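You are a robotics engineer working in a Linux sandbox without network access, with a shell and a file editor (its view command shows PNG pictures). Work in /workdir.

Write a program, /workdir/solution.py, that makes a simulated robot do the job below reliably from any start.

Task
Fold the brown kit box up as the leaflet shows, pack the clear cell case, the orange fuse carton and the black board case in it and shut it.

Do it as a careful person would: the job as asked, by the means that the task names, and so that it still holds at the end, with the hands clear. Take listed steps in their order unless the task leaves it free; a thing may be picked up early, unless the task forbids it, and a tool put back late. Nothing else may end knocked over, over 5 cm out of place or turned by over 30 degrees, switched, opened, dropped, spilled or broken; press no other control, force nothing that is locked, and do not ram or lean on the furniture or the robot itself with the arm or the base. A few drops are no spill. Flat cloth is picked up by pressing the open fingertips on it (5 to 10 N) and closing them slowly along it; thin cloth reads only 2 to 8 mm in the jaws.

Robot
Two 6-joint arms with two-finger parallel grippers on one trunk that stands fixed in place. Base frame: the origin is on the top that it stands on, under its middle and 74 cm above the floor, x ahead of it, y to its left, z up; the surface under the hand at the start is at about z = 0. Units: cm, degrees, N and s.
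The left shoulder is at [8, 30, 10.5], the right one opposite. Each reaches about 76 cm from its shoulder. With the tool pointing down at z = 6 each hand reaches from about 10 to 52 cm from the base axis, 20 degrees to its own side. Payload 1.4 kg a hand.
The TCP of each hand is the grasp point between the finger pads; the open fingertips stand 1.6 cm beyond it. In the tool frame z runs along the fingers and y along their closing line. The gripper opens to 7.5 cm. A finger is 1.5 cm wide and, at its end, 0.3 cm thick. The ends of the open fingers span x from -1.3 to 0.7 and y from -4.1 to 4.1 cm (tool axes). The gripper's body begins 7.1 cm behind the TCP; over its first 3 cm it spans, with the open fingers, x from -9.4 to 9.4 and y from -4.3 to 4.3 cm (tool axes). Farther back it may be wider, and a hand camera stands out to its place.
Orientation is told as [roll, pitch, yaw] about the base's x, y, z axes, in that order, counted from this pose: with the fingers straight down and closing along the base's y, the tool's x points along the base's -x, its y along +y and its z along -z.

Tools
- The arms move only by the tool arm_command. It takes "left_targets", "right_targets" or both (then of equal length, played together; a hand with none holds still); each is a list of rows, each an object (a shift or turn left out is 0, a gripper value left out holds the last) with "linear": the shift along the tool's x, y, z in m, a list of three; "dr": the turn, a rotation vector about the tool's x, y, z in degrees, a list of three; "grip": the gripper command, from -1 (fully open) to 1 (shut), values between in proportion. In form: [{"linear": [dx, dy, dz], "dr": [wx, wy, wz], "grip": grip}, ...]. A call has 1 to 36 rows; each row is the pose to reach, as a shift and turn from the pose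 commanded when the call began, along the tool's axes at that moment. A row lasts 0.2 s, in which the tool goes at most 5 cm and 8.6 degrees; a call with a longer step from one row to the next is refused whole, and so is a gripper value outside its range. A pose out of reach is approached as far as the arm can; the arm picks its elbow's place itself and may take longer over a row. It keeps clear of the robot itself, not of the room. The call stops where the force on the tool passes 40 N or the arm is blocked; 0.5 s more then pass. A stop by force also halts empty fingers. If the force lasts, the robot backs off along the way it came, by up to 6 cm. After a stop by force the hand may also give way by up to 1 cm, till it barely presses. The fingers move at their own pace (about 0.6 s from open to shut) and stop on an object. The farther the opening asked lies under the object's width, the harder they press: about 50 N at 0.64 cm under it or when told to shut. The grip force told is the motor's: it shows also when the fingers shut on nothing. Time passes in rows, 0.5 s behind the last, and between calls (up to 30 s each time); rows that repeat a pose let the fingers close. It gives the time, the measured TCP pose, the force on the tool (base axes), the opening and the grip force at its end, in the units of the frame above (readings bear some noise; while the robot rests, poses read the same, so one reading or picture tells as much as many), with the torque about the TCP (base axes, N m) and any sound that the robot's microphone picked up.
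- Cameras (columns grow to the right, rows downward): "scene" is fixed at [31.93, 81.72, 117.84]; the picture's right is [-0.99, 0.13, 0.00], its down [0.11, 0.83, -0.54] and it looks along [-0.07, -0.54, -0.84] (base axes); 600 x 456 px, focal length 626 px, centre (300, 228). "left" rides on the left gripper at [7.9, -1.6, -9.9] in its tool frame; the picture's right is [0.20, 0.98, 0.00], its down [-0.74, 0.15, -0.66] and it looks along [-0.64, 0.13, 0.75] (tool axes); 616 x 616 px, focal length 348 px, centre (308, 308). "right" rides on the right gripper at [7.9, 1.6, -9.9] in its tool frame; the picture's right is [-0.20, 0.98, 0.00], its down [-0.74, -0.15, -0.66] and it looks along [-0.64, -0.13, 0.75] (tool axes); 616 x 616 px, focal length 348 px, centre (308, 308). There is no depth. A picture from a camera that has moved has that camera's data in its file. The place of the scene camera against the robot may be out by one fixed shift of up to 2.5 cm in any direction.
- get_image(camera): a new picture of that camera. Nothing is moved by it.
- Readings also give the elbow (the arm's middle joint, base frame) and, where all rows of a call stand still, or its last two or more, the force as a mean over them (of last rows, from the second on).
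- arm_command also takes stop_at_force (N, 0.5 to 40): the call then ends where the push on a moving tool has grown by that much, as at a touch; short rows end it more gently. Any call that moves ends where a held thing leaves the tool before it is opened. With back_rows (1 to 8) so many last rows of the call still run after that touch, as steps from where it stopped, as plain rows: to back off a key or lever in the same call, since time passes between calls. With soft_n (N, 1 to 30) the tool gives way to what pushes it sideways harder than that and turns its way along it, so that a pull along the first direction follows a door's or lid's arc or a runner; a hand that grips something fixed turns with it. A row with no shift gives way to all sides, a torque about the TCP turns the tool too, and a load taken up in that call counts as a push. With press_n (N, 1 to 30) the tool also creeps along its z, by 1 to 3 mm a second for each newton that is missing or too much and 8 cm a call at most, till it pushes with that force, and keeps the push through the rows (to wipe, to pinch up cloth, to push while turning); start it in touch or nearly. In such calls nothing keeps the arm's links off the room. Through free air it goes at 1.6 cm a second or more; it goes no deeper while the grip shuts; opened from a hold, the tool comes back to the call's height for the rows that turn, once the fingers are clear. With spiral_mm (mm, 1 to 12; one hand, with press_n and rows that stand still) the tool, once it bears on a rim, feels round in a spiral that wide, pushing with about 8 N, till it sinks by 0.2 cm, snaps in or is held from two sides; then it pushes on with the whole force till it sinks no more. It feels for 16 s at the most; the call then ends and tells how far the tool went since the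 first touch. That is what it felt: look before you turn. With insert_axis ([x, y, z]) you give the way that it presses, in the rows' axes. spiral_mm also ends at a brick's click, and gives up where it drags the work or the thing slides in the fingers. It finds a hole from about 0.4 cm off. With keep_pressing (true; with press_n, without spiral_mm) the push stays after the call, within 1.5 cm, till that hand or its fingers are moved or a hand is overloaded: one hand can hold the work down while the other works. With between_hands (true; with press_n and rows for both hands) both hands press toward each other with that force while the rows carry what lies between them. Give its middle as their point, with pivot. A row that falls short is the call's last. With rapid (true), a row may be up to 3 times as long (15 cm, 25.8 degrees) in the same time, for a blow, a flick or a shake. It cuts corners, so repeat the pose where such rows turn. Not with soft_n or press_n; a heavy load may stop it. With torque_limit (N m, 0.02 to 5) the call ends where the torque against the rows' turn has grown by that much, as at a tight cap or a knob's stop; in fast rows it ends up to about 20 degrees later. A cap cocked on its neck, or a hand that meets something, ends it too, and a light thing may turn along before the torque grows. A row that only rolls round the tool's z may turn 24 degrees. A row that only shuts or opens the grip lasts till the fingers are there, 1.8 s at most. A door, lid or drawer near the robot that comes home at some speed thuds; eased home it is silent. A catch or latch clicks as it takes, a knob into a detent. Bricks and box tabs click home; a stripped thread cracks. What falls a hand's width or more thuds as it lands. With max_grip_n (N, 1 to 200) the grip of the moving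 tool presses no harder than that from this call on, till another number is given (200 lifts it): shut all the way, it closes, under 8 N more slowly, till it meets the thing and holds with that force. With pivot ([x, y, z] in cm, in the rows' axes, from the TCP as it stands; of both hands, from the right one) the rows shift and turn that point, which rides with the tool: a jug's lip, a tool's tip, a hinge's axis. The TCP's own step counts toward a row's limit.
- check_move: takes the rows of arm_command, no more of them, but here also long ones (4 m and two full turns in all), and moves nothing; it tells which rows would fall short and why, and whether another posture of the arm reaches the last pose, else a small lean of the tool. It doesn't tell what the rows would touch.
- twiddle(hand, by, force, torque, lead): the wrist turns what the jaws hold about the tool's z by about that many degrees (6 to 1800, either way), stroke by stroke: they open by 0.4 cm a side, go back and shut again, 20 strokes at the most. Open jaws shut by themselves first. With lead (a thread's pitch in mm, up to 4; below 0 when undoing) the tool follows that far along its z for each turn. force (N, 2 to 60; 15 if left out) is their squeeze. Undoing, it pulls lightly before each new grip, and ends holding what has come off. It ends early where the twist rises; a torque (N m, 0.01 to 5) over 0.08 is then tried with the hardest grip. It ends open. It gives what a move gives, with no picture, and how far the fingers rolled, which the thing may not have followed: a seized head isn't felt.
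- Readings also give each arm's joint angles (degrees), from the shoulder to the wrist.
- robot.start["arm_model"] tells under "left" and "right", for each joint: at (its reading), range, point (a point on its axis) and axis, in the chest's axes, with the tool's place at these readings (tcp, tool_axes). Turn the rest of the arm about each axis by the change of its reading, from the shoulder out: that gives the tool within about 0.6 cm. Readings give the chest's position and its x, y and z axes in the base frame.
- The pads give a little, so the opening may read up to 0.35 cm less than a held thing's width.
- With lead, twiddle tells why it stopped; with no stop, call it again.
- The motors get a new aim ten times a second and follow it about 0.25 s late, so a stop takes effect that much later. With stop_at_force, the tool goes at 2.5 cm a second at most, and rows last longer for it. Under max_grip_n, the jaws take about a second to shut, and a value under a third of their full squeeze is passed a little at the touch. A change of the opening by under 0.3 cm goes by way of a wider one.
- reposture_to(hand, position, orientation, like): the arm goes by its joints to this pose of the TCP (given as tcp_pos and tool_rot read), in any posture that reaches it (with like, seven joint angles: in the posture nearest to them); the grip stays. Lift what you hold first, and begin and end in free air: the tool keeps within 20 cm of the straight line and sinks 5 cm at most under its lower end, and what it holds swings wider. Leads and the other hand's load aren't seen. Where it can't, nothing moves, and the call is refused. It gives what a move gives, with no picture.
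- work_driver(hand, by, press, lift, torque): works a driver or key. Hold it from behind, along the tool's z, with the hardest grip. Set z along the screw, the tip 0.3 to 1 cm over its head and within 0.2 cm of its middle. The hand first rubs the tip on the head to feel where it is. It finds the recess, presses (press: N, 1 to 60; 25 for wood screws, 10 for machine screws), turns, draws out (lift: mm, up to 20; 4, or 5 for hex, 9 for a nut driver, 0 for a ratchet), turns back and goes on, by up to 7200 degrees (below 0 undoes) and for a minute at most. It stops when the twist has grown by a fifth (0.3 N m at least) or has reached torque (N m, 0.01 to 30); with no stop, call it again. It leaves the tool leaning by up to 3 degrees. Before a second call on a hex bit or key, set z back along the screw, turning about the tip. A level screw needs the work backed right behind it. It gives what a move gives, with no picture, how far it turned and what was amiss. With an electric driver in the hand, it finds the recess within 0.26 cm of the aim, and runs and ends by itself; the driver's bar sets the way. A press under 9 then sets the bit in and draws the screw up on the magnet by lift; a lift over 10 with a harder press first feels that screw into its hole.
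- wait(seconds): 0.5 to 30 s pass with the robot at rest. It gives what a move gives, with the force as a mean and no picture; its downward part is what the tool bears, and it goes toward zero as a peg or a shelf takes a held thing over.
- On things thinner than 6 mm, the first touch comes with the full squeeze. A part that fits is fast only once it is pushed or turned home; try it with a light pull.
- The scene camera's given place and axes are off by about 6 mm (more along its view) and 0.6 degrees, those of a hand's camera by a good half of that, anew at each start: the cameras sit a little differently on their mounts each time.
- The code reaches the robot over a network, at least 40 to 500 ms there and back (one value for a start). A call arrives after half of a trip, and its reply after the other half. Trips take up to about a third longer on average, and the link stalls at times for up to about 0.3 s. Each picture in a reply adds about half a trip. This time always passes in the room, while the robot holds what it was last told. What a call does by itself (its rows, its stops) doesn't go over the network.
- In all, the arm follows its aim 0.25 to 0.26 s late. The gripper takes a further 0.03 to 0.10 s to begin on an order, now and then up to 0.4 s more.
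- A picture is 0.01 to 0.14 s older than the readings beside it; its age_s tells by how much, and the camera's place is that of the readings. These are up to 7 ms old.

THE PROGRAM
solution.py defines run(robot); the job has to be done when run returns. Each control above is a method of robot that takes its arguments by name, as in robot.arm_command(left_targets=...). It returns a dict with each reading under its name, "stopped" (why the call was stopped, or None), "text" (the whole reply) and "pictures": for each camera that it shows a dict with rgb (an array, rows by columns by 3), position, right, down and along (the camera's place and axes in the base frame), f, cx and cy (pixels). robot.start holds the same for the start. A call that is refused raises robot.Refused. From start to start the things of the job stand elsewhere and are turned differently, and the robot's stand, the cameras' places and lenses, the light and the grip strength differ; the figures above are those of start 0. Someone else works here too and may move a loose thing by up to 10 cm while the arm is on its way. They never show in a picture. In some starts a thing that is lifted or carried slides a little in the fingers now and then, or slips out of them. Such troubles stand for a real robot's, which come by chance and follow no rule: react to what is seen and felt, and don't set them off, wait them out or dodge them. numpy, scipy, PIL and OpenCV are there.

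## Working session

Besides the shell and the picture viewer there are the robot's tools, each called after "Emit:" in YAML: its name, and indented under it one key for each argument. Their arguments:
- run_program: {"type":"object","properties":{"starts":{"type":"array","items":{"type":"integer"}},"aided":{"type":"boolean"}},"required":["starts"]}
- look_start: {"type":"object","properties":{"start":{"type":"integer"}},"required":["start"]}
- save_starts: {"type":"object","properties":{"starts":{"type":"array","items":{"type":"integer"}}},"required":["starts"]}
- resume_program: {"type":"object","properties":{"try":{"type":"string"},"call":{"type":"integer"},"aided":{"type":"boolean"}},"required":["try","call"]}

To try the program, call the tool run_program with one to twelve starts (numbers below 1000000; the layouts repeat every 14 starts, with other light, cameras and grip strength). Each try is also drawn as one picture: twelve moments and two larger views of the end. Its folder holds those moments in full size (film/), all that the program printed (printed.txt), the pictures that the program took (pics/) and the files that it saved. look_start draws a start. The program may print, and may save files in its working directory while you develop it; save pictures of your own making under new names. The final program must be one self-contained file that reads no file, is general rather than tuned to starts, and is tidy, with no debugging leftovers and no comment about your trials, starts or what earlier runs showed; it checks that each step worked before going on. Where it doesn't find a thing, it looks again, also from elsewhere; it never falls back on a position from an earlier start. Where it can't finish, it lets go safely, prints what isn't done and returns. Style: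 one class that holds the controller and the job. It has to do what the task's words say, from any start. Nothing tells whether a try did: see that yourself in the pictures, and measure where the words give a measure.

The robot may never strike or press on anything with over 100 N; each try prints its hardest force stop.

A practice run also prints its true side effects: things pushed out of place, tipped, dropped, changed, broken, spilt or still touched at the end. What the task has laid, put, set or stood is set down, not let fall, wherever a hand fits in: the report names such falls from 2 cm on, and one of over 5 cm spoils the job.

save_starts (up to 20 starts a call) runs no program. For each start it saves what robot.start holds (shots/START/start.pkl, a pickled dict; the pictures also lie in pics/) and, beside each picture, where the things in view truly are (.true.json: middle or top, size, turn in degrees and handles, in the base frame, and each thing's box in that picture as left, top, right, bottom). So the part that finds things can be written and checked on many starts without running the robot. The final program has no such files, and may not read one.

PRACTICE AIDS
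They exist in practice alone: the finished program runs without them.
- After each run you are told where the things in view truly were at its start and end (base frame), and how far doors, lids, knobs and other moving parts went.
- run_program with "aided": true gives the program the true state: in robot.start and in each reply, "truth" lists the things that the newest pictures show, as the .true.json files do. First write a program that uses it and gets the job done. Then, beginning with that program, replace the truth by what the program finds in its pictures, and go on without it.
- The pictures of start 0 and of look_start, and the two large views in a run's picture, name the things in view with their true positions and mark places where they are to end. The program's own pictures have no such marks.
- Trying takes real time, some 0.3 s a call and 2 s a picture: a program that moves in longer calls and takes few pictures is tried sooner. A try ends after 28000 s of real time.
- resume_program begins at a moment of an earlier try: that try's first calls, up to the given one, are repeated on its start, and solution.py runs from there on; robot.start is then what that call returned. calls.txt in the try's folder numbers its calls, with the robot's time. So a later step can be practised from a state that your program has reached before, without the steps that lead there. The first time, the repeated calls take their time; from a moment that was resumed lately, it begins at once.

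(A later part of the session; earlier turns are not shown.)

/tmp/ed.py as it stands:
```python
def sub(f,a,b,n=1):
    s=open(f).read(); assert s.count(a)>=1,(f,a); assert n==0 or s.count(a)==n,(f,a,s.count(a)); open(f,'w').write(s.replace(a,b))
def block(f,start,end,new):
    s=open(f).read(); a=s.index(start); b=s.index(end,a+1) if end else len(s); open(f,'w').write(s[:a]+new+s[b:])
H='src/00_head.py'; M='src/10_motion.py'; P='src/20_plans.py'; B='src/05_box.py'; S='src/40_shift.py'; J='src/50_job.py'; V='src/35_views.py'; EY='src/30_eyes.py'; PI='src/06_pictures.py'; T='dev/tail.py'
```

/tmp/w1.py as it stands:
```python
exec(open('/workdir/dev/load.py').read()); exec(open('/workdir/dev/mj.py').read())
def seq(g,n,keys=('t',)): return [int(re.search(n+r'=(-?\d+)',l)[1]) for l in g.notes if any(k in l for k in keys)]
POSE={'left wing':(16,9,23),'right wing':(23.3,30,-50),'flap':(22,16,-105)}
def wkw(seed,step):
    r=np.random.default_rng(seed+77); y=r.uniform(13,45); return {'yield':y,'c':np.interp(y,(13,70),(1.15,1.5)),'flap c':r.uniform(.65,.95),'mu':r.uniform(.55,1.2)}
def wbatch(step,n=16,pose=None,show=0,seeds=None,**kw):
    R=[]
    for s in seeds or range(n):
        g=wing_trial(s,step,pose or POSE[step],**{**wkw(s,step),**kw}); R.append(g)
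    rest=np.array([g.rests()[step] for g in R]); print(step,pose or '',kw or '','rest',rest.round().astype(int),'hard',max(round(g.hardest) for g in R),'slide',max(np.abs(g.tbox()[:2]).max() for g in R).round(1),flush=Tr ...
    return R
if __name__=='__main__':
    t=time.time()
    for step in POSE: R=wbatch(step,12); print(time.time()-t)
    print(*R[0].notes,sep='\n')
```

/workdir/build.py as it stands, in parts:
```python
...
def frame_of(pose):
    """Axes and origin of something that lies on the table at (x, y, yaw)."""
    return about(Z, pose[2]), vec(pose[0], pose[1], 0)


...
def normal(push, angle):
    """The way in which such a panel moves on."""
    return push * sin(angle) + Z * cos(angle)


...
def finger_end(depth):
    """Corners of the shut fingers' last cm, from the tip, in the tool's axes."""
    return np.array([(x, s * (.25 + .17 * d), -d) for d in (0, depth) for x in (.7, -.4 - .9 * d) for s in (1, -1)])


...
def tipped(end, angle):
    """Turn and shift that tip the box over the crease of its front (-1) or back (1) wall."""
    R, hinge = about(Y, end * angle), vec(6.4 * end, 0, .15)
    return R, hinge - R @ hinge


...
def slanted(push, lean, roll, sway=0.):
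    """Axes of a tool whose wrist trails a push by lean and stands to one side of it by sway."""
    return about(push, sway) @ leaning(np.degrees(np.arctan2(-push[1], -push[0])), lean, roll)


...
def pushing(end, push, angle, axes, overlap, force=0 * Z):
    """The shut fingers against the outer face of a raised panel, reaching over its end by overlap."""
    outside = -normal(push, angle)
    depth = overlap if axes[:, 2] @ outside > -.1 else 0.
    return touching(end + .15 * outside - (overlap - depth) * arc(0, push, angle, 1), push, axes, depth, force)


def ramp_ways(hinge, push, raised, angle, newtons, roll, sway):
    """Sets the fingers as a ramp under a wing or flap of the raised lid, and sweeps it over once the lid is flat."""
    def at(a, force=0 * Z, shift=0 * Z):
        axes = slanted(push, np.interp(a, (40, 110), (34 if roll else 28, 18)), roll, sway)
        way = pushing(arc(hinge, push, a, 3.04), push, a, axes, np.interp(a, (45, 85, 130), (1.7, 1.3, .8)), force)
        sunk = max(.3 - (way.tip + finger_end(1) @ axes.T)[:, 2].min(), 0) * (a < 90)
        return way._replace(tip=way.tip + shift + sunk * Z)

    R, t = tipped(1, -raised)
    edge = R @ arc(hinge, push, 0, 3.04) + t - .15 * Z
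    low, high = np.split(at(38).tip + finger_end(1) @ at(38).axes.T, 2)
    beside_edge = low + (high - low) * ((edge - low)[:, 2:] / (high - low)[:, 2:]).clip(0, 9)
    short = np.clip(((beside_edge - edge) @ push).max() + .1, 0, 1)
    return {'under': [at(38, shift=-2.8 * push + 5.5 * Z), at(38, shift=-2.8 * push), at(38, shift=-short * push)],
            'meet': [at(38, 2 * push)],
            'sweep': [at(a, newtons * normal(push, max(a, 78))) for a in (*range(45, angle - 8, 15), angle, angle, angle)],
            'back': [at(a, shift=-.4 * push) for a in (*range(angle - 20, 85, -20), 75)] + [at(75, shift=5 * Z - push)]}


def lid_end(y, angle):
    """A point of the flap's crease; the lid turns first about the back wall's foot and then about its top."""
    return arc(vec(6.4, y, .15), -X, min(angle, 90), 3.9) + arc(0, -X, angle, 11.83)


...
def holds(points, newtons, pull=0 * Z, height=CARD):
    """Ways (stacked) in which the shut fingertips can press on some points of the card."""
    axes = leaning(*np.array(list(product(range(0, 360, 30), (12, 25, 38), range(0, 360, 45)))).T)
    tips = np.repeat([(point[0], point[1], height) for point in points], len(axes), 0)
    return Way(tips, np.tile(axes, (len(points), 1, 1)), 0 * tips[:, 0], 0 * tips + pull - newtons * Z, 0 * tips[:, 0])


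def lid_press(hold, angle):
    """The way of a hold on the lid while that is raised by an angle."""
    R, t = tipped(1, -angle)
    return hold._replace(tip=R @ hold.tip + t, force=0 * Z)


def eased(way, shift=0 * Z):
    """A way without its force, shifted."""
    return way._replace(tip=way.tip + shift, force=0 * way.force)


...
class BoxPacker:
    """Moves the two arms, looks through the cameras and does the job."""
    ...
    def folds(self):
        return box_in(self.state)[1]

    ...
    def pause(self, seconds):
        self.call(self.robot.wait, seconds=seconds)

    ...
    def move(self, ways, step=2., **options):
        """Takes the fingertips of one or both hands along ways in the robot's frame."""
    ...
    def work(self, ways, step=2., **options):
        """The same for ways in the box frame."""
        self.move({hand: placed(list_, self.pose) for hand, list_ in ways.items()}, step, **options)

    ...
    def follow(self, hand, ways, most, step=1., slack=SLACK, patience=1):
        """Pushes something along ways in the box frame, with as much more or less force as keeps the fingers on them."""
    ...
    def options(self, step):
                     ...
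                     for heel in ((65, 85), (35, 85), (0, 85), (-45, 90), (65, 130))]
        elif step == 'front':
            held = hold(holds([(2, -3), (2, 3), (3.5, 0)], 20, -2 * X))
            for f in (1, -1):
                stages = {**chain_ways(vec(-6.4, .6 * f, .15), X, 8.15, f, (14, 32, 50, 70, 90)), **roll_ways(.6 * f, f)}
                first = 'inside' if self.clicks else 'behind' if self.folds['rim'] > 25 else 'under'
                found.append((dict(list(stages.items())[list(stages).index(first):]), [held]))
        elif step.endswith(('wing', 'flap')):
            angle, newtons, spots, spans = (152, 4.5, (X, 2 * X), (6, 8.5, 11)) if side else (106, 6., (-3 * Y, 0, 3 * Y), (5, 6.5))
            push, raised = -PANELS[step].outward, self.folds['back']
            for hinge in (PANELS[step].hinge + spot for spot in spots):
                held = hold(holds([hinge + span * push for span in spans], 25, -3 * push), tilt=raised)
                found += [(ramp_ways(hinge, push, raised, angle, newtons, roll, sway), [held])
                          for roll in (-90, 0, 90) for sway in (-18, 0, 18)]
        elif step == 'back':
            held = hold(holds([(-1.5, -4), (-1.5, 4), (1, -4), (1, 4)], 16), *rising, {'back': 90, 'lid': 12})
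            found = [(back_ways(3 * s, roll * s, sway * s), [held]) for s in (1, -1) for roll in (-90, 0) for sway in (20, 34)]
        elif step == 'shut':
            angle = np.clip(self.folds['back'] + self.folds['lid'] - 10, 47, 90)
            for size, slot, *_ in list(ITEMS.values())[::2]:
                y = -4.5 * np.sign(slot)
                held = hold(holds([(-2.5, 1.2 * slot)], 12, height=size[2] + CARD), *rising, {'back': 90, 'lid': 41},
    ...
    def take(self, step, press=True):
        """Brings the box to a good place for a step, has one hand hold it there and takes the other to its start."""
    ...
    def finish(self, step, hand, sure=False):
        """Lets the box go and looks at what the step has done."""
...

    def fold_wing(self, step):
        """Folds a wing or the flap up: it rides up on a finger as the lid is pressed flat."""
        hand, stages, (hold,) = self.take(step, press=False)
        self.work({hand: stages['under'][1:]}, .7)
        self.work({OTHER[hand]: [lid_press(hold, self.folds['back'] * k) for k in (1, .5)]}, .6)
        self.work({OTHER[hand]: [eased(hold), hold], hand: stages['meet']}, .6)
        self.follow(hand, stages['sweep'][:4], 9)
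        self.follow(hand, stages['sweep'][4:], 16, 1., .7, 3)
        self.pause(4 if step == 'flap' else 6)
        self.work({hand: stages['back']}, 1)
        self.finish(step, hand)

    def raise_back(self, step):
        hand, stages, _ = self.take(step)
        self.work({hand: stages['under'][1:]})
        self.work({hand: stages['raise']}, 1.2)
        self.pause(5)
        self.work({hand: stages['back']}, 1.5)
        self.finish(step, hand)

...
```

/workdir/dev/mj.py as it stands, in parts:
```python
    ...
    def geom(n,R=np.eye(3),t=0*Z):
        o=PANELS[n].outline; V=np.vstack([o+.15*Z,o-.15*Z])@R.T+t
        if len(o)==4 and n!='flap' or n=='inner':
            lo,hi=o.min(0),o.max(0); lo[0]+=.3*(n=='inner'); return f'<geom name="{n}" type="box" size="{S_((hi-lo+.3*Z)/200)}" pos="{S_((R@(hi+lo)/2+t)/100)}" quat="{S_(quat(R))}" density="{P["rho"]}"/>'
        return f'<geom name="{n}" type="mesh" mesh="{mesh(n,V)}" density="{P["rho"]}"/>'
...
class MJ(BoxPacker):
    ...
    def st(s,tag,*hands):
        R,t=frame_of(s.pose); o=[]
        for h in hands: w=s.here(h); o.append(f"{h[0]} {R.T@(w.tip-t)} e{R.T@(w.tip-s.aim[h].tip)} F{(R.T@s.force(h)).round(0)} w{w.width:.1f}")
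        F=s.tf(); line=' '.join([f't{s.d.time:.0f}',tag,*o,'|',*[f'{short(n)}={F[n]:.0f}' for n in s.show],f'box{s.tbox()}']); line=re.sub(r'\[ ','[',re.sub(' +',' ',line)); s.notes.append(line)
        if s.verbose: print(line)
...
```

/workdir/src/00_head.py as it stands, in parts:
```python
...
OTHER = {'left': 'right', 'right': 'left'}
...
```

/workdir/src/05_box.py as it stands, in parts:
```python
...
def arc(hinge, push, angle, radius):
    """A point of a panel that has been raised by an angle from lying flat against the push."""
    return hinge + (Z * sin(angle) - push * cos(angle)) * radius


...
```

```bash
cd /workdir; cat > /tmp/e1.py <<'E'
exec(open('/tmp/ed.py').read())
block(B,'def ramp_ways','def lid_end','''def ramp_ways(hinge, push, raised, wing, roll, sway):
    """Sets the fingers as a ramp under a wing or the flap of the raised lid, and sweeps it over once the lid is flat."""
    angle, leans, overlaps = (W['aw'], W['lw'], W['ow']) if wing else (W['af'], W['lf'], W['of'])

    def at(a, newtons=0., shift=0 * Z):
        axes = slanted(push, np.interp(a, (38, 60, 105), leans), roll, sway)
        way = pushing(arc(hinge, push, a, 3.04), push, a, axes, np.interp(a, (45, 85, 130), overlaps),
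                      newtons * normal(push, max(a, np.interp(a, (38, 78), (W['e'], 78)))))
        sunk = max(.3 - (way.tip + finger_end(1) @ axes.T)[:, 2].min(), 0) * (a < 90)
        return way._replace(tip=way.tip + shift + sunk * Z)

    R, t = tipped(1, -raised)
    edge = R @ arc(hinge, push, 0, 3.04) + t - .15 * Z
    low, high = np.split(at(38).tip + finger_end(1) @ at(38).axes.T, 2)
    beside_edge = low + (high - low) * ((edge - low)[:, 2:] / (high - low)[:, 2:]).clip(0, 9)
    short = -np.clip(((beside_edge - edge) @ push).max() + .1, 0, 1) * push
    return {'under': [at(38, shift=shift) for shift in (5.5 * Z - 2.8 * push, .6 * Z - 2.8 * push, .6 * Z + short)],
            'down': [at(38, shift=short)],
            'rise': [at(a, W['n']) for a in (38, 50, 62, 75)],
            'sweep': [at(a, W['n']) for a in (*range(90, angle - 8, 15), angle, angle, angle)],
            'back': [at(a, shift=-.4 * push) for a in (*range(angle - 20, 85, -20), 75)] + [at(75, shift=5 * Z - push)]}


W = dict(aw=152, lw=(46, 34, 19), ow=(1.7, 1.3, .8), af=105, lf=(40, 28, -10), of=(1.7, 1.6, 1.6), e=52, n=4.5, pull=5, m1=9, m2=16, mf=12, pf=8, pw=6, sw=10, spw=(6, 8.5, 11), spf=(6.5, 8), hn=25)


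''')
sub(P,'''            angle, newtons, spots, spans = (152, 4.5, (X, 2 * X), (6, 8.5, 11)) if side else (106, 6., (-3 * Y, 0, 3 * Y), (5, 6.5))''','''            spots, spans = ((X, 2 * X), W['spw']) if side else ((-3 * Y, 0, 3 * Y), W['spf'])''')
sub(P,'''spans], 25, -3 * push), tilt=raised)
                found += [(ramp_ways(hinge, push, raised, angle, newtons, roll, sway), [held])
                          for roll in (-90, 0, 90) for sway in (-18, 0, 18)]''','''spans], W['hn'], -W['pull'] * push), tilt=raised)
                found += [(ramp_ways(hinge, push, raised, bool(side), roll, sway), [held]) for roll in (-90, 90) for sway in (-W['sw'], 0, W['sw'])]''')
block(J,'    def fold_wing','    def raise_back','''    def fold_wing(self, step):
        """Folds a wing or the flap up: it rides up on a finger as the lid is pressed flat."""
        hand, stages, (hold,) = self.take(step, press=False)
        self.work({hand: stages['under'][1:]}, .7)
        self.work({hand: stages['down']}, .3)
        self.work({OTHER[hand]: [lid_press(hold, self.folds['back'] * k) for k in (1, .5)]}, .6)
        self.work({OTHER[hand]: [eased(hold), hold]}, .5)
        self.follow(hand, stages['rise'], W['m1'])
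        self.follow(hand, stages['sweep'], W['mf'] if step == 'flap' else W['m2'], 1., .7, 3)
        self.pause(W['pf'] if step == 'flap' else W['pw'])
        self.work({hand: stages['back']}, 1)
        self.finish(step, hand)

''')
E
python3 /tmp/e1.py; OMP_NUM_THREADS=1 python3 /tmp/w1.py; cat /tmp/opt.txt
```

```text
left wing   rest [ 95  98  99 100  96  99 103  99 100  98  99  96] hard 29 slide 0.6
30.201812744140625
right wing   rest [ 96  97  95  51 100  98  93  98  96 102  98  99] hard 35 slide 0.3
54.49995565414429
flap   rest [68 68 69 68 65 68 69 68 66 68 68 67] hard 28 slide 0.7
83.79201459884644
t2 take l [13.4 0. 3.6] e[0. 0. 0.1] F[0. 0. 0.] w0.0 | back=12 flap=-0 box[0.3 0.1 -0.2]
t3 take r [26.7 -0.3 6. ] e[0. -0. 0.] F[0. 0. 0.] w-0.0 | back=12 flap=-0 box[0.3 0.1 -0.2]
t6 under r [24. -0.3 1.1] e[0.1 -0.1 0. ] F[0. 0. 0.] w-0.0 | back=12 flap=-0 box[0.3 0.1 -0.2]
t8 down r [23.9 -0.3 0.6] e[-0. 0. 0.1] F[0. 0. 0.] w-0.0 | back=12 flap=-0 box[0.3 0.1 -0.1]
t10 fold_wing l [14. 0. 1.6] e[0. 0. 0.2] F[-0. -0. 0.] w0.0 | back=12 flap=1 box[0.3 0.1 -0.1]
t13 fold_wing l [14.2 0. 0.1] e[0.1 0. -0.2] F[-0. 1. 20.] w-0.1 | back=12 flap=40 box[0.5 0.2 -0.2]
t22 rise f6 r [23.1 -0.2 1.2] e[-0.1 0.1 -0.2] F[5. -0. -4.] w-0.0 | back=12 flap=78 box[0.5 0.2 -0.2]
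t51 sweep f12 r [22.1 -0.1 1.4] e[-0.2 0.2 -0.3] F[10. -1. 1.] w-0.0 | back=12 flap=113 box[0.5 0.2 0.3]
t62 back r [24.2 -0.3 6.2] e[0. -0. -0.1] F[0. 0. 0.] w0.0 | back=12 flap=68 box[0.5 0.2 0.3]
64 drawn of 64 [(-4.5, 1, 15, 0), (-4.5, 1, 15, 12), (-4.5, 1, 30, -20), (4.5, 1, 30, 0)]
```

```bash
cd /workdir; cat > /tmp/w2.py <<'E'
exec(open('/tmp/w1.py').read().split("if __name__")[0])
for s in (3,0):
    g=wbatch('right wing',seeds=[s])[0]; print({k:np.round(v,2) for k,v in g.P.items() if k!='off'},g.P['off']); print(*g.notes,sep='\n')
print([ (k[0],p.room,p.hand,p.holds[0].tip,p.stages['down'][0].tip,p.stages['down'][0].axes[:,2]) for k,p in MJ.plans.items()])
E
OMP_NUM_THREADS=1 python3 /tmp/w2.py; cat /tmp/opt.txt
```

```text
right wing   rest [51] hard 28 slide 0.1
{'mu': np.float64(0.57), 'muc': np.float64(0.42), 'mut': np.float64(0.46), 'c': np.float64(1.29), 'jf': np.float64(0.96), 'rho': np.int64(185), 'hard': np.float64(0.05), 'box': array([-0. , -0. , -0.5]), 'trip': np.float64(0.54), 'u': array([1. , 0.3, 0.7, 0.7]), 'yield': np.float64(36.57), 'flap c': np.float64(0.66)} {'left': array([ 0.4, -0.6,  0.1]), 'right': array([-0.1, -0.1, -0. ])}
t2 take l [18.1 2.3 5.6] e[0. 0. 0.] F[0. 0. 0.] w0.0 | back=17 RW=-0 box[-0. -0.1 -0.5]
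t3 take r [19.6 -13.1 6.1] e[0. -0. 0.] F[0. 0. 0.] w0.0 | back=17 RW=-0 box[-0. -0.1 -0.5]
t7 under r [19.6 -10.3 1.2] e[-0. 0. 0.] F[0. -0. -0.] w-0.0 | back=17 RW=-0 box[-0. -0.1 -0.5]
t8 down r [19.6 -10.3 0.7] e[-0. 0. 0.1] F[0. 0. 0.] w-0.0 | back=17 RW=-0 box[-0. -0.1 -0.5]
t10 fold_wing l [19.1 2.3 2.3] e[-0. 0. 0.1] F[-0. 0. 0.] w-0.0 | back=17 RW=2 box[-0.1 -0.1 -1.2]
t14 fold_wing l [19.6 2.1 0.2] e[0.3 -0.2 -0.1] F[0. 4. 24.] w-0.0 | back=17 RW=38 box[-0.1 -0.1 -1.2]
t22 rise f4 r [19.8 -9.6 1.3] e[0.5 -0.1 -0.3] F[1. -4. -2.] w-0.0 | back=17 RW=69 box[-0.1 -0.1 -1.3]
t49 sweep f16 r [19.9 -9. 0.3] e[0.6 -2. -1. ] F[0. -10. 15.] w-0.1 | back=17 RW=86 box[-0.1 -0.1 -1.5]
t59 back r [19.3 -10.5 6.5] e[0. -0. -0.1] F[0. 0. 0.] w0.0 | back=17 RW=51 box[-0.1 -0.1 -1.6]
right wing   rest [96] hard 33 slide 0.1
{'mu': np.float64(0.71), 'muc': np.float64(0.47), 'mut': np.float64(0.43), 'c': np.float64(1.3), 'jf': np.float64(1.13), 'rho': np.int64(185), 'hard': np.float64(0.05), 'box': array([ 0. , -0.3, -0.1]), 'trip': np.float64(0.54), 'u': array([0.2, 0.9, 0.5, 0.3]), 'yield': np.float64(38.15), 'flap c': np.float64(0.82)} {'left': array([ 0. , -0. ,  0.1]), 'right': array([ 0. , -0.1,  0.1])}
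t2 take l [18.1 2.3 5.7] e[0. 0. 0.2] F[0. 0. 0.] w0.0 | back=12 RW=-0 box[0.2 -0.2 -0.2]
t3 take r [19.6 -13.1 6.1] e[0. -0. 0.] F[0. 0. 0.] w-0.0 | back=12 RW=-0 box[0.2 -0.2 -0.2]
t6 under r [19.6 -10.4 1.2] e[0. -0.1 0. ] F[0. -0. -0.] w-0.0 | back=13 RW=0 box[0. 0.2 1.6]
t8 down r [19.5 -10.3 0.8] e[-0. 0.1 0.2] F[0. 0. 0.] w-0.0 | back=12 RW=-0 box[0. 0.2 1.7]
t10 fold_wing l [19.1 2.4 2.4] e[-0. 0.1 0.2] F[-0. 0. 0.] w-0.0 | back=12 RW=1 box[0. 0.2 1.7]
t14 fold_wing l [19.6 2.1 0.2] e[0.3 -0.2 -0.1] F[0. 4. 24.] w-0.0 | back=12 RW=24 box[-0.1 0.2 1.3]
t22 rise f4 r [19.6 -9.5 1.6] e[0.3 0. 0. ] F[1. -4. -1.] w-0.0 | back=12 RW=59 box[-0.1 0.2 1.1]
t37 sweep f13 r [19.6 -6.5 0.9] e[0.3 0.5 -0.4] F[0. -4. 9.] w-0.0 | back=12 RW=162 box[-0.1 0.1 0.8]
t47 back r [19.3 -10.5 6.4] e[0. -0. -0.2] F[0. 0. 0.] w0.0 | back=12 RW=96 box[-0.1 0.1 0.7]
[('right wing', np.float64(1.9672214011007085), 'right', array([19.3,  2.3,  0.3]), array([ 19.6, -10.3,   0.6]), array([ 0.1,  0.7, -0.7]))]
64 drawn of 64 [(-4.5, 1, 15, 0), (-4.5, 1, 15, 12), (-4.5, 1, 30, -20), (4.5, 1, 30, 0)]
```

```bash
cd /workdir; cat > /tmp/w2.py <<'E'
exec(open('/tmp/w1.py').read().split("if __name__")[0])
def mv(s,ways,*a,**k):
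    BoxPacker.move(s,ways,*a,**k)
    if sys._getframe(1).f_code.co_name=='follow': s.st(f'  f{frame_of(s.pose)[0].T@s.aim[list(ways)[0]].force}',*ways)
MJ.move=mv
for s in (3,):
    g=wbatch('right wing',seeds=[s])[0]; print(*g.notes[5:],sep='\n')
    print([(g.m.geom(c.geom1).name,g.m.geom(c.geom2).name) for c in g.d.contact if 'wing' in g.m.geom(c.geom1).name+g.m.geom(c.geom2).name])
E
OMP_NUM_THREADS=1 python3 /tmp/w2.py; cat /tmp/opt.txt
```

```text
right wing   rest [51] hard 28 slide 0.1
t14 fold_wing l [19.6 2.1 0.2] e[0.3 -0.2 -0.1] F[0. 4. 24.] w-0.0 | back=17 RW=38 box[-0.1 -0.1 -1.2]
t15 f[-0. 3.5 2.8] r [19.6 -10.1 0.7] e[0.1 0.2 0.1] F[1. -5. -1.] w-0.0 | back=17 RW=44 box[-0.1 -0.1 -1.2]
t17 f[-0. 3.7 2.5] r [19.7 -9.8 1. ] e[0.2 0.4 0.3] F[0. -3. -3.] w-0.0 | back=17 RW=52 box[-0.1 -0.1 -1.2]
t18 f[-0. 3.8 2.2] r [19.8 -9.8 1.1] e[0.2 0.3 0.3] F[0. -3. -2.] w-0.0 | back=17 RW=56 box[-0.1 -0.1 -1.2]
t19 f[-0. 3.8 1.9] r [19.8 -9.7 1.1] e[0.2 0.2 0.1] F[0. -3. -3.] w-0.0 | back=17 RW=59 box[-0.1 -0.1 -1.3]
t20 f[0. 4. 1.6] r [19.8 -9.7 1.2] e[0.2 0.2 -0. ] F[0. -3. -3.] w-0.0 | back=17 RW=63 box[-0.1 -0.1 -1.3]
t22 f[0. 4.3 1.1] r [19.8 -9.6 1.3] e[0.5 -0.1 -0.3] F[1. -4. -2.] w-0.0 | back=17 RW=69 box[-0.1 -0.1 -1.3]
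t22 rise f4 r [19.8 -9.6 1.3] e[0.5 -0.1 -0.3] F[1. -4. -2.] w-0.0 | back=17 RW=69 box[-0.1 -0.1 -1.3]
t23 f[-0. 4.5 0. ] r [19.8 -9.4 1.3] e[0.5 -0.3 -0.5] F[1. -4. -1.] w-0.0 | back=17 RW=75 box[-0.1 -0.1 -1.4]
t24 f[0. 5.6 0. ] r [19.9 -9.4 1.3] e[0.5 -0.3 -0.5] F[1. -6. -1.] w-0.0 | back=17 RW=76 box[-0.1 -0.1 -1.4]
t26 f[-0. 6.6 0. ] r [19.9 -9.3 1.4] e[0.6 -0.3 -0.5] F[1. -7. -2.] w-0.0 | back=17 RW=76 box[-0.1 -0.1 -1.4]
t27 f[-0. 7.4 -2. ] r [19.9 -9.2 1.4] e[0.6 -0.6 -0.6] F[1. -7. 1.] w-0.0 | back=17 RW=82 box[-0.1 -0.1 -1.4]
t28 f[-0. 8.9 -2.4] r [19.9 -9.1 1.4] e[0.6 -0.5 -0.6] F[1. -9. 2.] w-0.0 | back=17 RW=85 box[-0.1 -0.1 -1.4]
t30 f[-0. 10.4 -2.8] r [19.9 -9.1 1.4] e[0.6 -0.5 -0.6] F[1. -11. 1.] w-0.0 | back=17 RW=85 box[-0.1 -0.1 -1.5]
t31 f[0. 10.6 -6.1] r [19.9 -9. 1.2] e[0.6 -1. -0.7] F[0. -11. 5.] w-0.0 | back=17 RW=87 box[-0.1 -0.1 -1.5]
t32 f[-0. 12.8 -7.4] r [19.9 -9. 1.1] e[0.6 -1. -0.9] F[0. -13. 5.] w-0.0 | back=17 RW=87 box[-0.1 -0.1 -1.5]
t33 f[0. 13.9 -8. ] r [19.9 -9. 1.1] e[0.6 -1. -0.9] F[0. -13. 7.] w-0.1 | back=17 RW=87 box[-0.1 -0.1 -1.5]
t35 f[-0. 11.3 -11.3] r [19.9 -9. 0.3] e[0.6 -1.6 -1.5] F[0. -12. 9.] w-0.1 | back=17 RW=85 box[-0.1 -0.1 -1.5]
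t36 f[-0. 11.3 -11.3] r [19.9 -9. 0.3] e[0.6 -1.6 -1.5] F[0. -12. 9.] w-0.0 | back=17 RW=85 box[-0.1 -0.1 -1.5]
t37 f[-0. 11.3 -11.3] r [19.9 -9. 0.3] e[0.6 -1.6 -1.5] F[0. -12. 9.] w-0.0 | back=17 RW=85 box[-0.1 -0.1 -1.5]
t39 f[-0. 7.5 -14.1] r [19.9 -9. 0.3] e[0.6 -2. -1. ] F[0. -10. 15.] w-0.1 | back=17 RW=86 box[-0.1 -0.1 -1.5]
t40 f[-0. 7.5 -14.1] r [19.9 -9. 0.3] e[0.6 -2. -1. ] F[0. -10. 15.] w-0.1 | back=17 RW=86 box[-0.1 -0.1 -1.5]
t41 f[-0. 7.5 -14.1] r [19.9 -9. 0.3] e[0.6 -2. -1. ] F[0. -10. 15.] w-0.1 | back=17 RW=86 box[-0.1 -0.1 -1.5]
t43 f[-0. 7.5 -14.1] r [19.9 -9. 0.3] e[0.6 -2. -1. ] F[0. -10. 15.] w-0.1 | back=17 RW=86 box[-0.1 -0.1 -1.5]
t44 f[-0. 7.5 -14.1] r [19.9 -9. 0.3] e[0.6 -2. -1. ] F[0. -10. 15.] w-0.1 | back=17 RW=86 box[-0.1 -0.1 -1.5]
t45 f[-0. 7.5 -14.1] r [19.9 -9. 0.3] e[0.6 -2. -1. ] F[0. -10. 15.] w-0.1 | back=17 RW=86 box[-0.1 -0.1 -1.5]
t46 f[-0. 7.5 -14.1] r [19.9 -9. 0.3] e[0.6 -2. -1. ] F[0. -10. 15.] w-0.1 | back=17 RW=86 box[-0.1 -0.1 -1.5]
t47 f[-0. 7.5 -14.1] r [19.9 -9. 0.3] e[0.6 -2. -1. ] F[0. -10. 15.] w-0.1 | back=17 RW=86 box[-0.1 -0.1 -1.5]
t49 f[-0. 7.5 -14.1] r [19.9 -9. 0.3] e[0.6 -2. -1. ] F[0. -10. 15.] w-0.1 | back=17 RW=86 box[-0.1 -0.1 -1.5]
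t49 sweep f16 r [19.9 -9. 0.3] e[0.6 -2. -1. ] F[0. -10. 15.] w-0.1 | back=17 RW=86 box[-0.1 -0.1 -1.5]
t59 back r [19.3 -10.5 6.5] e[0. -0. -0.1] F[0. 0. 0.] w0.0 | back=17 RW=51 box[-0.1 -0.1 -1.6]
[]
64 drawn of 64 [(-4.5, 1, 15, 0), (-4.5, 1, 15, 12), (-4.5, 1, 30, -20), (4.5, 1, 30, 0)]
```

```bash
cd /workdir; cat > /tmp/w3.py <<'E'
exec(open('/tmp/w1.py').read().split("if __name__")[0])
W0=dict(W)
def var(step='right wing',n=20,**k):
    W.update(W0); W.update(k); MJ.plans={}; print(k,end=' '); return wbatch(step,n,err=1.6)
if __name__=='__main__':
    var()
    var(lw=(46,28,8),ow=(1.7,1.2,.9))
    var(lw=(46,28,0),ow=(1.7,1.4,1.))
    var(ow=(1.6,.95,.8))
E
OMP_NUM_THREADS=1 python3 /tmp/w3.py; cat /tmp/opt.txt
```

```text
{} right wing  {'err': 1.6} rest [ 95  96  93  51  97  98  91  98   7  99  98 100  98  98   0  94  60   0  93  68] hard 34 slide 0.6
{'lw': (46, 28, 8), 'ow': (1.7, 1.2, 0.9)} right wing  {'err': 1.6} rest [ 94  95  91 102  95 101  91 104  93 100 102 101 104  98   0  92 101  90  91  59] hard 34 slide 0.5
{'lw': (46, 28, 0), 'ow': (1.7, 1.4, 1.0)} right wing  {'err': 1.6} rest [ 94  94  91 102  95 100  90 103  92  98 102 101 103  98   0  91  99  15  90  64] hard 34 slide 0.5
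{'ow': (1.6, 0.95, 0.8)} right wing  {'err': 1.6} rest [ 95  97  93  98  97  99  91  98  10  98  98 102  98  98   0  94  60   0  93  98] hard 36 slide 0.6
64 drawn of 64 [(-4.5, 1, 15, 0), (-4.5, 1, 15, 12), (-4.5, 1, 30, -20), (4.5, 1, 30, 0)]
0 score 0.799 ok 0.834 {'keep': 1.0, 'l1': 8.0, 'w1': 4.3, 'd': 4.2, 'r0': 2.7, 'r1': 2.8, 'r2': 2.7, 'r3': 2.2, 'a0': 150.0, 'a1': 170.0, 'f': 125.0, 'df': 0.0, 'down': 2.5, 'down2': 5.0, 'f0': 4.0, 'gain': 1.3} t [-0.   1.6 -0.5 -2.1 -1.9 -1.4  0.3  2.4 -1.  -0.7  0.8 -2.   1.9  1.4  1.5 -0.9]
```

```bash
cd /workdir; cat > /tmp/w2.py <<'E'
exec(open('/tmp/w3.py').read().split("if __name__")[0])
W.update(lw=(46,28,8),ow=(1.7,1.2,.9))
for s in (14,19,17):
    g=wbatch('right wing',seeds=[s],err=1.6)[0]; print(g.P['mu'],g.P['off'],g.P['box']); print(*g.notes[2:],sep='\n')
E
OMP_NUM_THREADS=1 python3 /tmp/w2.py
```

```text
Traceback (most recent call last):
  File "/tmp/w2.py", line 1, in <module>
    exec(open('/tmp/w3.py').read().split("if __name__")[0])
    ~~~~^^^^^^^^^^^^^^^^^^^^^^^^^^^^^^^^^^^^^^^^^^^^^^^^^^^
  File "<string>", line 1
    exec(open('/tmp/w1.py').read().split("
                                         ^
SyntaxError: unterminated string literal (detected at line 1)
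```

```bash
cd /workdir; python3 - <<'E'
s=open('/tmp/w1.py').read().split("if __name__")[0]
s+='''W0=dict(W) if 'W' in globals() else {}
def var(step='right wing',n=20,err=1.6,kw={},**k):
    W.update(W0); W.update(k); MJ.plans={}; print(k,end=' '); return wbatch(step,n,err=err,**kw)
'''
open('/workdir/dev/wings.py','w').write(s)
E
cat > /tmp/w2.py <<'E'
exec(open('/workdir/dev/wings.py').read())
W.update(lw=(46,28,8),ow=(1.7,1.2,.9))
for s in (14,19,17):
    g=wbatch('right wing',seeds=[s],err=1.6)[0]; print(g.P['mu'],g.P['off'],g.P['box']); print(*g.notes[2:],sep='\n')
E
OMP_NUM_THREADS=1 python3 /tmp/w2.py
```

```text
right wing  {'err': 1.6} rest [0] hard 30 slide 0.1
1.0825546971798141 {'left': array([ 0.2, -0.3, -0.5]), 'right': array([-1. , -0.1,  0.4])} [-0.2  0.1  3.1]
t6 under r [19.3 -10.4 1.2] e[-0. -0. 0.1] F[0. 0. 0.] w0.0 | back=15 RW=-0 box[-0.2 0.3 3.1]
t7 down r [19.3 -10.3 0.6] e[-0. 0.1 0.2] F[0. 0. 0.] w-0.0 | back=15 RW=-0 box[-0.2 0.3 3.1]
t9 fold_wing l [19.2 -0.2 2.3] e[0. 0. 0.1] F[-0. -0. 0.] w-0.0 | back=15 RW=-0 box[-0.2 0.3 3.1]
t13 fold_wing l [19.1 -0.3 1. ] e[-0.2 -0.1 0.7] F[-2. 5. 30.] w-0.0 | back=15 RW=0 box[-0.1 0.2 3. ]
t20 rise f0 r [19.3 -9.3 1.9] e[-0. 0.2 0.2] F[0. 0. 0.] w-0.0 | back=15 RW=0 box[-0.1 0.2 2.7]
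t29 sweep f3 r [19.5 -6.8 0.7] e[0.2 0.4 -0.5] F[0. 0. 0.] w0.0 | back=15 RW=0 box[-0.1 0.1 2.3]
t39 back r [19.3 -10.5 6.5] e[0. -0. -0.2] F[0. 0. 0.] w0.0 | back=15 RW=0 box[-0. 0.1 2. ]
right wing  {'err': 1.6} rest [59] hard 28 slide 0.1
0.9063924448989329 {'left': array([-0.1,  0.3,  0.1]), 'right': array([-0.2,  0.2, -0.4])} [ 0.1  0.1 -0.7]
t6 under r [19.3 -10.4 1.1] e[0. -0.1 0.1] F[0. -0. 0.] w-0.0 | back=15 RW=-0 box[-0. 0.1 -0.5]
t8 down r [19.3 -10.3 0.7] e[-0. 0.1 0.2] F[0. 0. 0.] w-0.0 | back=15 RW=-0 box[-0. 0.1 -0.5]
t10 fold_wing l [19.2 -0.2 2.4] e[0. 0. 0.2] F[-0. 0. 0.] w-0.0 | back=15 RW=3 box[-0.1 0.1 -1.2]
t14 fold_wing l [19.1 -0.4 0.4] e[-0.2 -0.2 0.1] F[-0. 5. 26.] w-0.0 | back=15 RW=39 box[-0. 0. -1.1]
t22 rise f4 r [19.5 -9.8 1.3] e[0.2 -0.2 -0.4] F[-0. -4. -2.] w-0.0 | back=15 RW=68 box[-0. 0. -1.3]
t55 sweep f16 r [19.7 -9.1 0.4] e[0.4 -1.9 -0.8] F[0. -10. 14.] w-0.0 | back=15 RW=98 box[0. -0. -1.5]
t65 back r [19.3 -10.5 6.5] e[0. -0. -0.2] F[0. 0. 0.] w0.0 | back=15 RW=59 box[0. -0. -1.6]
right wing  {'err': 1.6} rest [90] hard 29 slide 0.5
1.0193289580786824 {'left': array([ 0.4,  0.1, -0.2]), 'right': array([-0.4, -0.7,  0. ])} [ 0.2 -0.4  2.1]
t5 under r [19.3 -10.3 1.2] e[-0. 0. 0.1] F[0. 0. 0.] w-0.0 | back=16 RW=-0 box[0.4 0.1 2.1]
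t6 down r [19.3 -10.3 0.6] e[-0. 0. 0.1] F[0. 0. 0.] w-0.0 | back=16 RW=-0 box[0.4 0.1 2.1]
t8 fold_wing l [19.2 -0.2 2.3] e[0. 0. 0.1] F[-0. -0. 0.] w-0.0 | back=15 RW=-0 box[0.4 0.1 2.1]
t12 fold_wing l [19.1 -0.2 0.7] e[-0.2 -0. 0.4] F[-1. 5. 28.] w-0.0 | back=16 RW=7 box[0.5 0.1 2.1]
t17 rise f6 r [19.6 -10.1 1.4] e[0.3 -0.5 -0.3] F[1. -6. -1.] w-0.0 | back=16 RW=26 box[0.5 0.1 2. ]
t27 sweep f8 r [19.3 -5.2 1.5] e[-0. 1.9 0.2] F[0. -1. 5.] w0.0 | back=16 RW=154 box[0.5 0. 1.6]
t36 back r [19.3 -10.5 6.6] e[0. -0. -0.1] F[0. 0. 0.] w-0.0 | back=16 RW=90 box[0.5 -0. 1.2]
```

```bash
cd /workdir; cat > /tmp/w2.py <<'E'
exec(open('/workdir/dev/wings.py').read())
var(lw=(46,28,8),ow=(1.7,.9,.8),n=30)
var('left wing',lw=(46,28,8),ow=(1.7,.9,.8),n=30)
var('flap',af=100,lf=(40,28,-8),n=30)
E
OMP_NUM_THREADS=1 python3 /tmp/w2.py; cat /tmp/opt.txt
```

```text
{'lw': (46, 28, 8), 'ow': (1.7, 0.9, 0.8)} right wing  {'err': 1.6} rest [ 94  96  91 102  95  99  91 103  93 100 102 101 103  98   0  92 103  90  91  58 103  76 101  57 100  92 101  99  94  98] hard 34 slide 0.6
{'lw': (46, 28, 8), 'ow': (1.7, 0.9, 0.8)} left wing  {'err': 1.6} rest [ 95  98 101  54  93  58 104 101  63 104  59  95  95   0   0  96  95  59  95  97  90  57 104 101 104 103  92  94 101  57] hard 29 slide 1.9
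{'af': 100, 'lf': (40, 28, -8)} flap  {'err': 1.6} rest [64 64 67 64 59 64 67 65 62 65 65 63 65 64 63 64 66 61 64 65 65 67 65 63 64 64 64 65 65 67] hard 34 slide 1.3
64 drawn of 64 [(-4.5, 1, 15, 0), (-4.5, 1, 15, 12), (-4.5, 1, 30, -20), (4.5, 1, 30, 0)]
0 score 0.799 ok 0.834 {'keep': 1.0, 'l1': 8.0, 'w1': 4.3, 'd': 4.2, 'r0': 2.7, 'r1': 2.8, 'r2': 2.7, 'r3': 2.2, 'a0': 150.0, 'a1': 170.0, 'f': 125.0, 'df': 0.0, 'down': 2.5, 'down2': 5.0, 'f0': 4.0, 'gain': 1.3} t [-0.   1.6 -0.5 -2.1 -1.9 -1.4  0.3  2.4 -1.  -0.7  0.8 -2.   1.9  1.4  1.5 -0.9]
1 score 0.806 ok 0.840 {'keep': 1.0, 'l1': 9.73, 'w1': 4.26, 'd': 4.02, 'r0': 2.62, 'r1': 2.74, 'r2': 2.71, 'r3': 2.31, 'a0': 149.31, 'a1': 169.79, 'f': 125.9, 'df': -2.18, 'down': 2.92, 'down2': 5.37, 'f0': 4.33, 'gain': 1.25} t [ 1.6  0.7 -0.7  2.2 -1.2  0.2 -1.4  1.2  0.   0.4  1.2  0.6 -0.5 -0.5  0.7  0.8]
```

```bash
cd /workdir; cat > /tmp/w2.py <<'E'
exec(open('/workdir/dev/wings.py').read())
W.update(lw=(46,28,8),ow=(1.7,.9,.8))
def mv(s,ways,*a,**k):
    BoxPacker.move(s,ways,*a,**k)
    if sys._getframe(1).f_code.co_name=='follow': s.st(f'  f{frame_of(s.pose)[0].T@s.aim[list(ways)[0]].force}',*ways)
MJ.move=mv
for s in (3,5,8,10,17,21):
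    g=wbatch('left wing',seeds=[s],err=1.6)[0]; print(round(g.P['mu'],2),round(g.P['c'],2),g.P['off'],g.P['box']); print(*g.notes[11:26:2],sep='\n')
print([ (k[0],p.room,p.hand,p.holds[0].tip,p.stages['down'][0].tip,p.stages['down'][0].axes[:,2]) for k,p in MJ.plans.items()])
E
OMP_NUM_THREADS=1 python3 /tmp/w2.py | cut -c1-150
```

```text
left wing  {'err': 1.6} rest [54] hard 26 slide 0.3
0.57 1.29 {'left': array([ 0.7, -0.9,  0.1]), 'right': array([-0.2, -0.2, -0.1])} [-0.1 -0.1 -0.7]
t22 f[-0. -5.2 1.3] l [19.7 9.6 1.7] e[0.4 0. -0.2] F[1. 5. -3.] w-0.0 | back=17 LW=79 box[-0.3 -0.3 -0.9]
t23 f[-0. -4.8 0.6] l [19.7 9.5 1.9] e[0.4 0.2 -0.2] F[1. 5. -3.] w-0.0 | back=17 LW=83 box[-0.3 -0.3 -0.8]
t26 f[0. -7.9 1.1] l [19.7 9.5 1.9] e[0.4 0.1 -0.2] F[1. 7. -3.] w-0.0 | back=17 LW=84 box[-0.3 -0.3 -0.7]
t28 f[-0. -10.5 0. ] l [19.6 7.5 2.7] e[0.3 -1.5 0.4] F[0. 6. 1.] w-0.0 | back=17 LW=126 box[-0.3 -0.3 -0.7]
t31 f[-0. -3.5 -0.9] l [19.7 6.9 2.7] e[0.4 -1.7 0.4] F[0. 0. 0.] w0.0 | back=17 LW=54 box[-0.3 -0.3 -0.6]
t34 f[0. -1.4 -1.4] l [19.5 6.9 1.8] e[0.2 -0.6 0. ] F[0. 0. 0.] w0.0 | back=17 LW=54 box[-0.3 -0.3 -0.5]
t36 f[0. -2.5 -4.6] l [19.2 6.5 0.9] e[-0.1 -0.5 -0.4] F[0. 0. 0.] w-0.0 | back=17 LW=54 box[-0.3 -0.3 -0.4]
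t39 f[0. -3. -5.6] l [19.3 6.5 0.8] e[-0. -0.6 -0.5] F[0. 0. 0.] w-0.0 | back=17 LW=54 box[-0.3 -0.3 -0.4]
left wing  {'err': 1.6} rest [58] hard 26 slide 0.6
0.69 1.35 {'left': array([-0.3, -0.5, -0.1]), 'right': array([0.1, 0.4, 0. ])} [-0.2 -0.2  1.8]
t23 f[-0. -4.4 1.1] l [19.7 9.6 1.7] e[0.4 -0. -0.2] F[1. 4. -3.] w-0.0 | back=15 LW=78 box[-0.6 -0.2 1.4]
t24 f[-0. -4.4 0.5] l [19.7 9.5 1.8] e[0.4 0.1 -0.2] F[1. 4. -3.] w-0.0 | back=15 LW=82 box[-0.6 -0.2 1.4]
t27 f[-0. -7.3 0.9] l [19.7 9.4 1.9] e[0.4 0. -0.2] F[1. 5. -4.] w-0.0 | back=15 LW=84 box[-0.6 -0.2 1.6]
t29 f[0. -10.1 0. ] l [19.7 9.1 1.9] e[0.4 0. -0.3] F[1. 8. -4.] w-0.0 | back=15 LW=94 box[-0.6 -0.2 1.7]
t32 f[-0. -12.2 -1.6] l [20.2 4. 3.9] e[0.9 -4.8 1.6] F[0. 0. 0.] w-0.0 | back=15 LW=58 box[-0.6 -0.2 1.7]
t35 f[-0. -2.2 -1.3] l [20. 6.7 2.3] e[0.7 -1.2 0.2] F[0. 0. 0.] w0.0 | back=15 LW=58 box[-0.6 -0.2 1.8]
t38 f[-0. -1.3 -2.4] l [19.2 6.7 1.2] e[-0.1 -0.4 -0.1] F[0. 0. 0.] w0.0 | back=15 LW=58 box[-0.6 -0.2 1.9]
t41 f[-0. -3. -5.7] l [19.3 6.5 0.9] e[-0. -0.5 -0.4] F[0. 0. 0.] w-0.0 | back=15 LW=58 box[-0.6 -0.1 2. ]
left wing  {'err': 1.6} rest [63] hard 27 slide 0.4
0.85 1.16 {'left': array([-0.6, -0.5, -0.4]), 'right': array([-0.1, -0.8, -0.1])} [-0.   0.2  1.7]
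t22 f[-0. -4.7 1.2] l [19.7 9.6 1.6] e[0.4 0. -0.3] F[1. 4. -4.] w-0.0 | back=15 LW=78 box[-0.3 -0.1 1.7]
t24 f[0. -4.6 0.6] l [19.7 9.5 1.8] e[0.4 0.2 -0.3] F[1. 4. -4.] w-0.0 | back=15 LW=82 box[-0.4 -0.1 1.8]
t26 f[0. -7.6 1. ] l [19.7 9.4 1.8] e[0.4 0.1 -0.3] F[1. 7. -3.] w-0.0 | back=15 LW=85 box[-0.4 -0. 1.9]
t29 f[0. -10.6 0. ] l [19.7 9.3 1.8] e[0.4 0.2 -0.4] F[1. 9. -4.] w-0.0 | back=15 LW=90 box[-0.4 -0. 2. ]
t31 f[-0. -13.3 -1.7] l [19.7 8.9 1.8] e[0.4 0.1 -0.5] F[1. 12. -3.] w-0.1 | back=15 LW=108 box[-0.4 -0. 2.1]
t34 f[-0. -15.7 -2.1] l [20.5 2.5 4.5] e[1.2 -6.3 2.3] F[0. 0. 0.] w0.0 | back=15 LW=63 box[-0.4 -0.1 2.2]
t37 f[-0. -2.4 -1.4] l [20. 6.6 2.3] e[0.7 -1.3 0.2] F[0. 0. 0.] w0.0 | back=15 LW=63 box[-0.4 -0. 2.3]
t40 f[0. -1.3 -2.4] l [19.2 6.7 1.1] e[-0.1 -0.3 -0.2] F[0. 0. 0.] w0.0 | back=15 LW=63 box[-0.4 -0. 2.4]
left wing  {'err': 1.6} rest [59] hard 25 slide 0.4
0.66 1.26 {'left': array([-0.4, -0.3, -0.2]), 'right': array([ 0.1, -0.1,  0. ])} [-0.2 -0.1 -0.1]
t22 f[-0. -5. 1.2] l [19.8 9.5 1.7] e[0.4 -0.1 -0.2] F[1. 4. -3.] w-0.0 | back=17 LW=78 box[-0.3 0. 1.1]
t24 f[0. -4.7 0.6] l [19.7 9.4 1.9] e[0.4 0. -0.2] F[1. 4. -3.] w-0.0 | back=17 LW=82 box[-0.3 0. 1.2]
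t26 f[0. -7.4 1. ] l [19.7 9.3 1.9] e[0.4 -0. -0.1] F[1. 7. -3.] w-0.0 | back=17 LW=84 box[-0.3 0. 1.3]
t29 f[0. -9.7 0. ] l [19.7 9.2 1.9] e[0.4 0.1 -0.3] F[1. 8. -3.] w-0.0 | back=17 LW=89 box[-0.3 0. 1.4]
t31 f[-0. -12. -1.6] l [19.7 8.6 1.9] e[0.4 -0.2 -0.3] F[1. 11. -3.] w-0.0 | back=17 LW=108 box[-0.3 0.1 1.4]
t34 f[0. -5.4 -1.5] l [20. 6. 2.9] e[0.7 -2.6 0.7] F[0. 0. 0.] w0.0 | back=17 LW=59 box[-0.4 0.1 1.5]
t37 f[0. -1.4 -1.4] l [19.8 6.7 1.9] e[0.5 -0.8 0.1] F[0. 0. 0.] w0.0 | back=17 LW=59 box[-0.4 0.1 1.6]
t40 f[0. -2.6 -4.9] l [19.3 6.5 1. ] e[-0. -0.5 -0.3] F[0. 0. 0.] w-0.0 | back=17 LW=59 box[-0.4 0.1 1.7]
left wing  {'err': 1.6} rest [59] hard 26 slide 0.2
1.02 1.2 {'left': array([ 0.4,  0.1, -0.2]), 'right': array([-0.4, -0.7,  0. ])} [ 0.2 -0.4  2.1]
t17 f[-0. -4.9 1.2] l [19.8 9.6 1.5] e[0.5 0. -0.4] F[1. 3. -5.] w-0.0 | back=16 LW=77 box[-0.2 -0.3 3.3]
t18 f[-0. -4.7 0.6] l [19.8 9.5 1.7] e[0.5 0.2 -0.4] F[1. 4. -4.] w-0.0 | back=16 LW=81 box[-0.2 -0.3 3.3]
t19 f[0. -7.9 1. ] l [19.9 9.5 1.7] e[0.6 0.2 -0.3] F[2. 6. -4.] w-0.0 | back=16 LW=82 box[-0.2 -0.3 3.4]
t21 f[0. -11. 0.] l [19.9 9.2 1.8] e[0.6 0.1 -0.4] F[2. 9. -5.] w-0.0 | back=16 LW=93 box[-0.2 -0.3 3.4]
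t23 f[-0. -13.5 -1.8] l [19.9 8.7 1.7] e[0.6 -0.1 -0.5] F[1. 12. -4.] w-0.1 | back=16 LW=113 box[-0.2 -0.3 3.5]
t24 f[-0. -15.3 -2. ] l [20.4 2.6 4.4] e[1.1 -6.2 2.2] F[0. 0. 0.] w-0.0 | back=16 LW=59 box[-0.2 -0.3 3.5]
t27 f[-0. -2.4 -1.4] l [20. 6.6 2.4] e[0.7 -1.3 0.3] F[0. 0. 0.] w0.0 | back=16 LW=59 box[-0.2 -0.2 3.6]
t29 f[-0. -1.3 -2.4] l [19.2 6.7 1.2] e[-0.1 -0.4 -0.1] F[0. 0. 0.] w0.0 | back=16 LW=59 box[-0.2 -0.2 3.6]
left wing  {'err': 1.6} rest [57] hard 28 slide 0.3
0.6 1.34 {'left': array([ 0.1,  0.5, -0.5]), 'right': array([ 0.6, -0. , -0.2])} [ 0.1 -0.3 -1.8]
t23 f[-0. -4.5 1.1] l [19.7 9.7 2.1] e[0.4 0.1 0.2] F[0. 5. 1.] w-0.0 | back=15 LW=41 box[-0. -0.5 -1.3]
t24 f[-0. -4.5 0.6] l [19.7 9.6 2.3] e[0.4 0.2 0.2] F[0. 6. 2.] w-0.0 | back=15 LW=45 box[-0. -0.5 -1.3]
t26 f[-0. -7.3 0.9] l [19.7 8.6 2.7] e[0.4 -0.7 0.7] F[-0. 6. 2.] w-0.0 | back=15 LW=67 box[-0. -0.5 -1.2]
t29 f[-0. -6.1 -0.8] l [19.7 8. 2.8] e[0.4 -0.8 0.5] F[0. 5. 3.] w-0.0 | back=15 LW=80 box[-0. -0.4 -1.1]
t32 f[-0. -5.4 -3.1] l [19.6 7.5 2.3] e[0.3 -0.4 0.2] F[0. 5. 3.] w-0.0 | back=15 LW=92 box[-0. -0.4 -1. ]
t34 f[-0. -7.2 -4.1] l [19.6 7.6 2.2] e[0.3 -0.4 0.1] F[-0. 6. 4.] w-0.0 | back=15 LW=92 box[-0. -0.4 -1. ]
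t37 f[0. -8.4 -8.4] l [19.5 7.6 1.5] e[0.2 0.1 -0.3] F[0. 9. 6.] w-0.0 | back=15 LW=94 box[-0. -0.4 -0.9]
t40 f[0. -7.5 -14. ] l [19.4 7.6 0.7] e[0. 0.6 -0.6] F[1. 8. 15.] w-0.0 | back=15 LW=94 box[-0. -0.4 -0.8]
[('left wing', np.float64(1.5241824867356448), 'left', array([19.3, -2.3,  0.3]), array([19.6, 10.3,  0.6]), array([ 0.1, -0.7, -0.7]))]
```

```bash
cd /workdir; grep -n "^SLACK" src/*.py; cat > /tmp/e1.py <<'E'
exec(open('/tmp/ed.py').read())
sub(B,'''max(a, np.interp(a, (38, 78), (W['e'], 78)))))''','''np.interp(a, (38, 78, 100, 152), (W['e'], 78, 100 + W['ld'] * wing, 152))))''')
sub(B,'''            'rise': [at(a, W['n']) for a in (38, 50, 62, 75)],
            'sweep': [at(a, W['n']) for a in (*range(90, angle - 8, 15), angle, angle, angle)],''','''            'rise': [at(a, W['n'] if a < 85 or not wing else W['n2']) for a in (38, 50, 62, *range(75, angle - 15, 15))],
            'sweep': [at(angle, W['n2'] if wing else W['n'])] * 2,''')
sub(B,"lw=(46, 34, 19), ow=(1.7, 1.3, .8), af=105, lf=(40, 28, -10)","lw=(46, 28, 8), ow=(1.7, 1.1, .9), af=100, lf=(40, 28, -8), ld=10, n2=6, s1=.1, p1=2")
sub(B,"m1=9","m1=13")
sub(J,"stages['rise'], W['m1'])","stages['rise'], W['m1'], 1., W['s1'], W['p1'])")
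E
python3 /tmp/e1.py; cat > /tmp/w2.py <<'E'
exec(open('/workdir/dev/wings.py').read())
var('left wing',n=30)
var(n=30)
E
OMP_NUM_THREADS=1 python3 /tmp/w2.py; cat /tmp/opt.txt
```

```text
src/00_head.py:30:SLACK = .3                                                # play between the motors' readings and loaded fingertips
{} left wing  {'err': 1.6} rest [ 57  96  58 102  91 102  57  58  61  59 103  94  94   0   0  57  58 102  57  58  57  54  59  58  58  58  57  57  58  56] hard 30 slide 1.9
{} right wing  {'err': 1.6} rest [56 57 89 58 57 58 57 58 17 57 58 57 58 58  0 57 58 16 56 58 58 59 57 56 58 58 58 57 57 57] hard 34 slide 0.5
64 drawn of 64 [(-4.5, 1, 15, 0), (-4.5, 1, 15, 12), (-4.5, 1, 30, -20), (4.5, 1, 30, 0)]
0 score 0.799 ok 0.834 {'keep': 1.0, 'l1': 8.0, 'w1': 4.3, 'd': 4.2, 'r0': 2.7, 'r1': 2.8, 'r2': 2.7, 'r3': 2.2, 'a0': 150.0, 'a1': 170.0, 'f': 125.0, 'df': 0.0, 'down': 2.5, 'down2': 5.0, 'f0': 4.0, 'gain': 1.3} t [-0.   1.6 -0.5 -2.1 -1.9 -1.4  0.3  2.4 -1.  -0.7  0.8 -2.   1.9  1.4  1.5 -0.9]
1 score 0.806 ok 0.840 {'keep': 1.0, 'l1': 9.73, 'w1': 4.26, 'd': 4.02, 'r0': 2.62, 'r1': 2.74, 'r2': 2.71, 'r3': 2.31, 'a0': 149.31, 'a1': 169.79, 'f': 125.9, 'df': -2.18, 'down': 2.92, 'down2': 5.37, 'f0': 4.33, 'gain': 1.25} t [ 1.6  0.7 -0.7  2.2 -1.2  0.2 -1.4  1.2  0.   0.4  1.2  0.6 -0.5 -0.5  0.7  0.8]
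```

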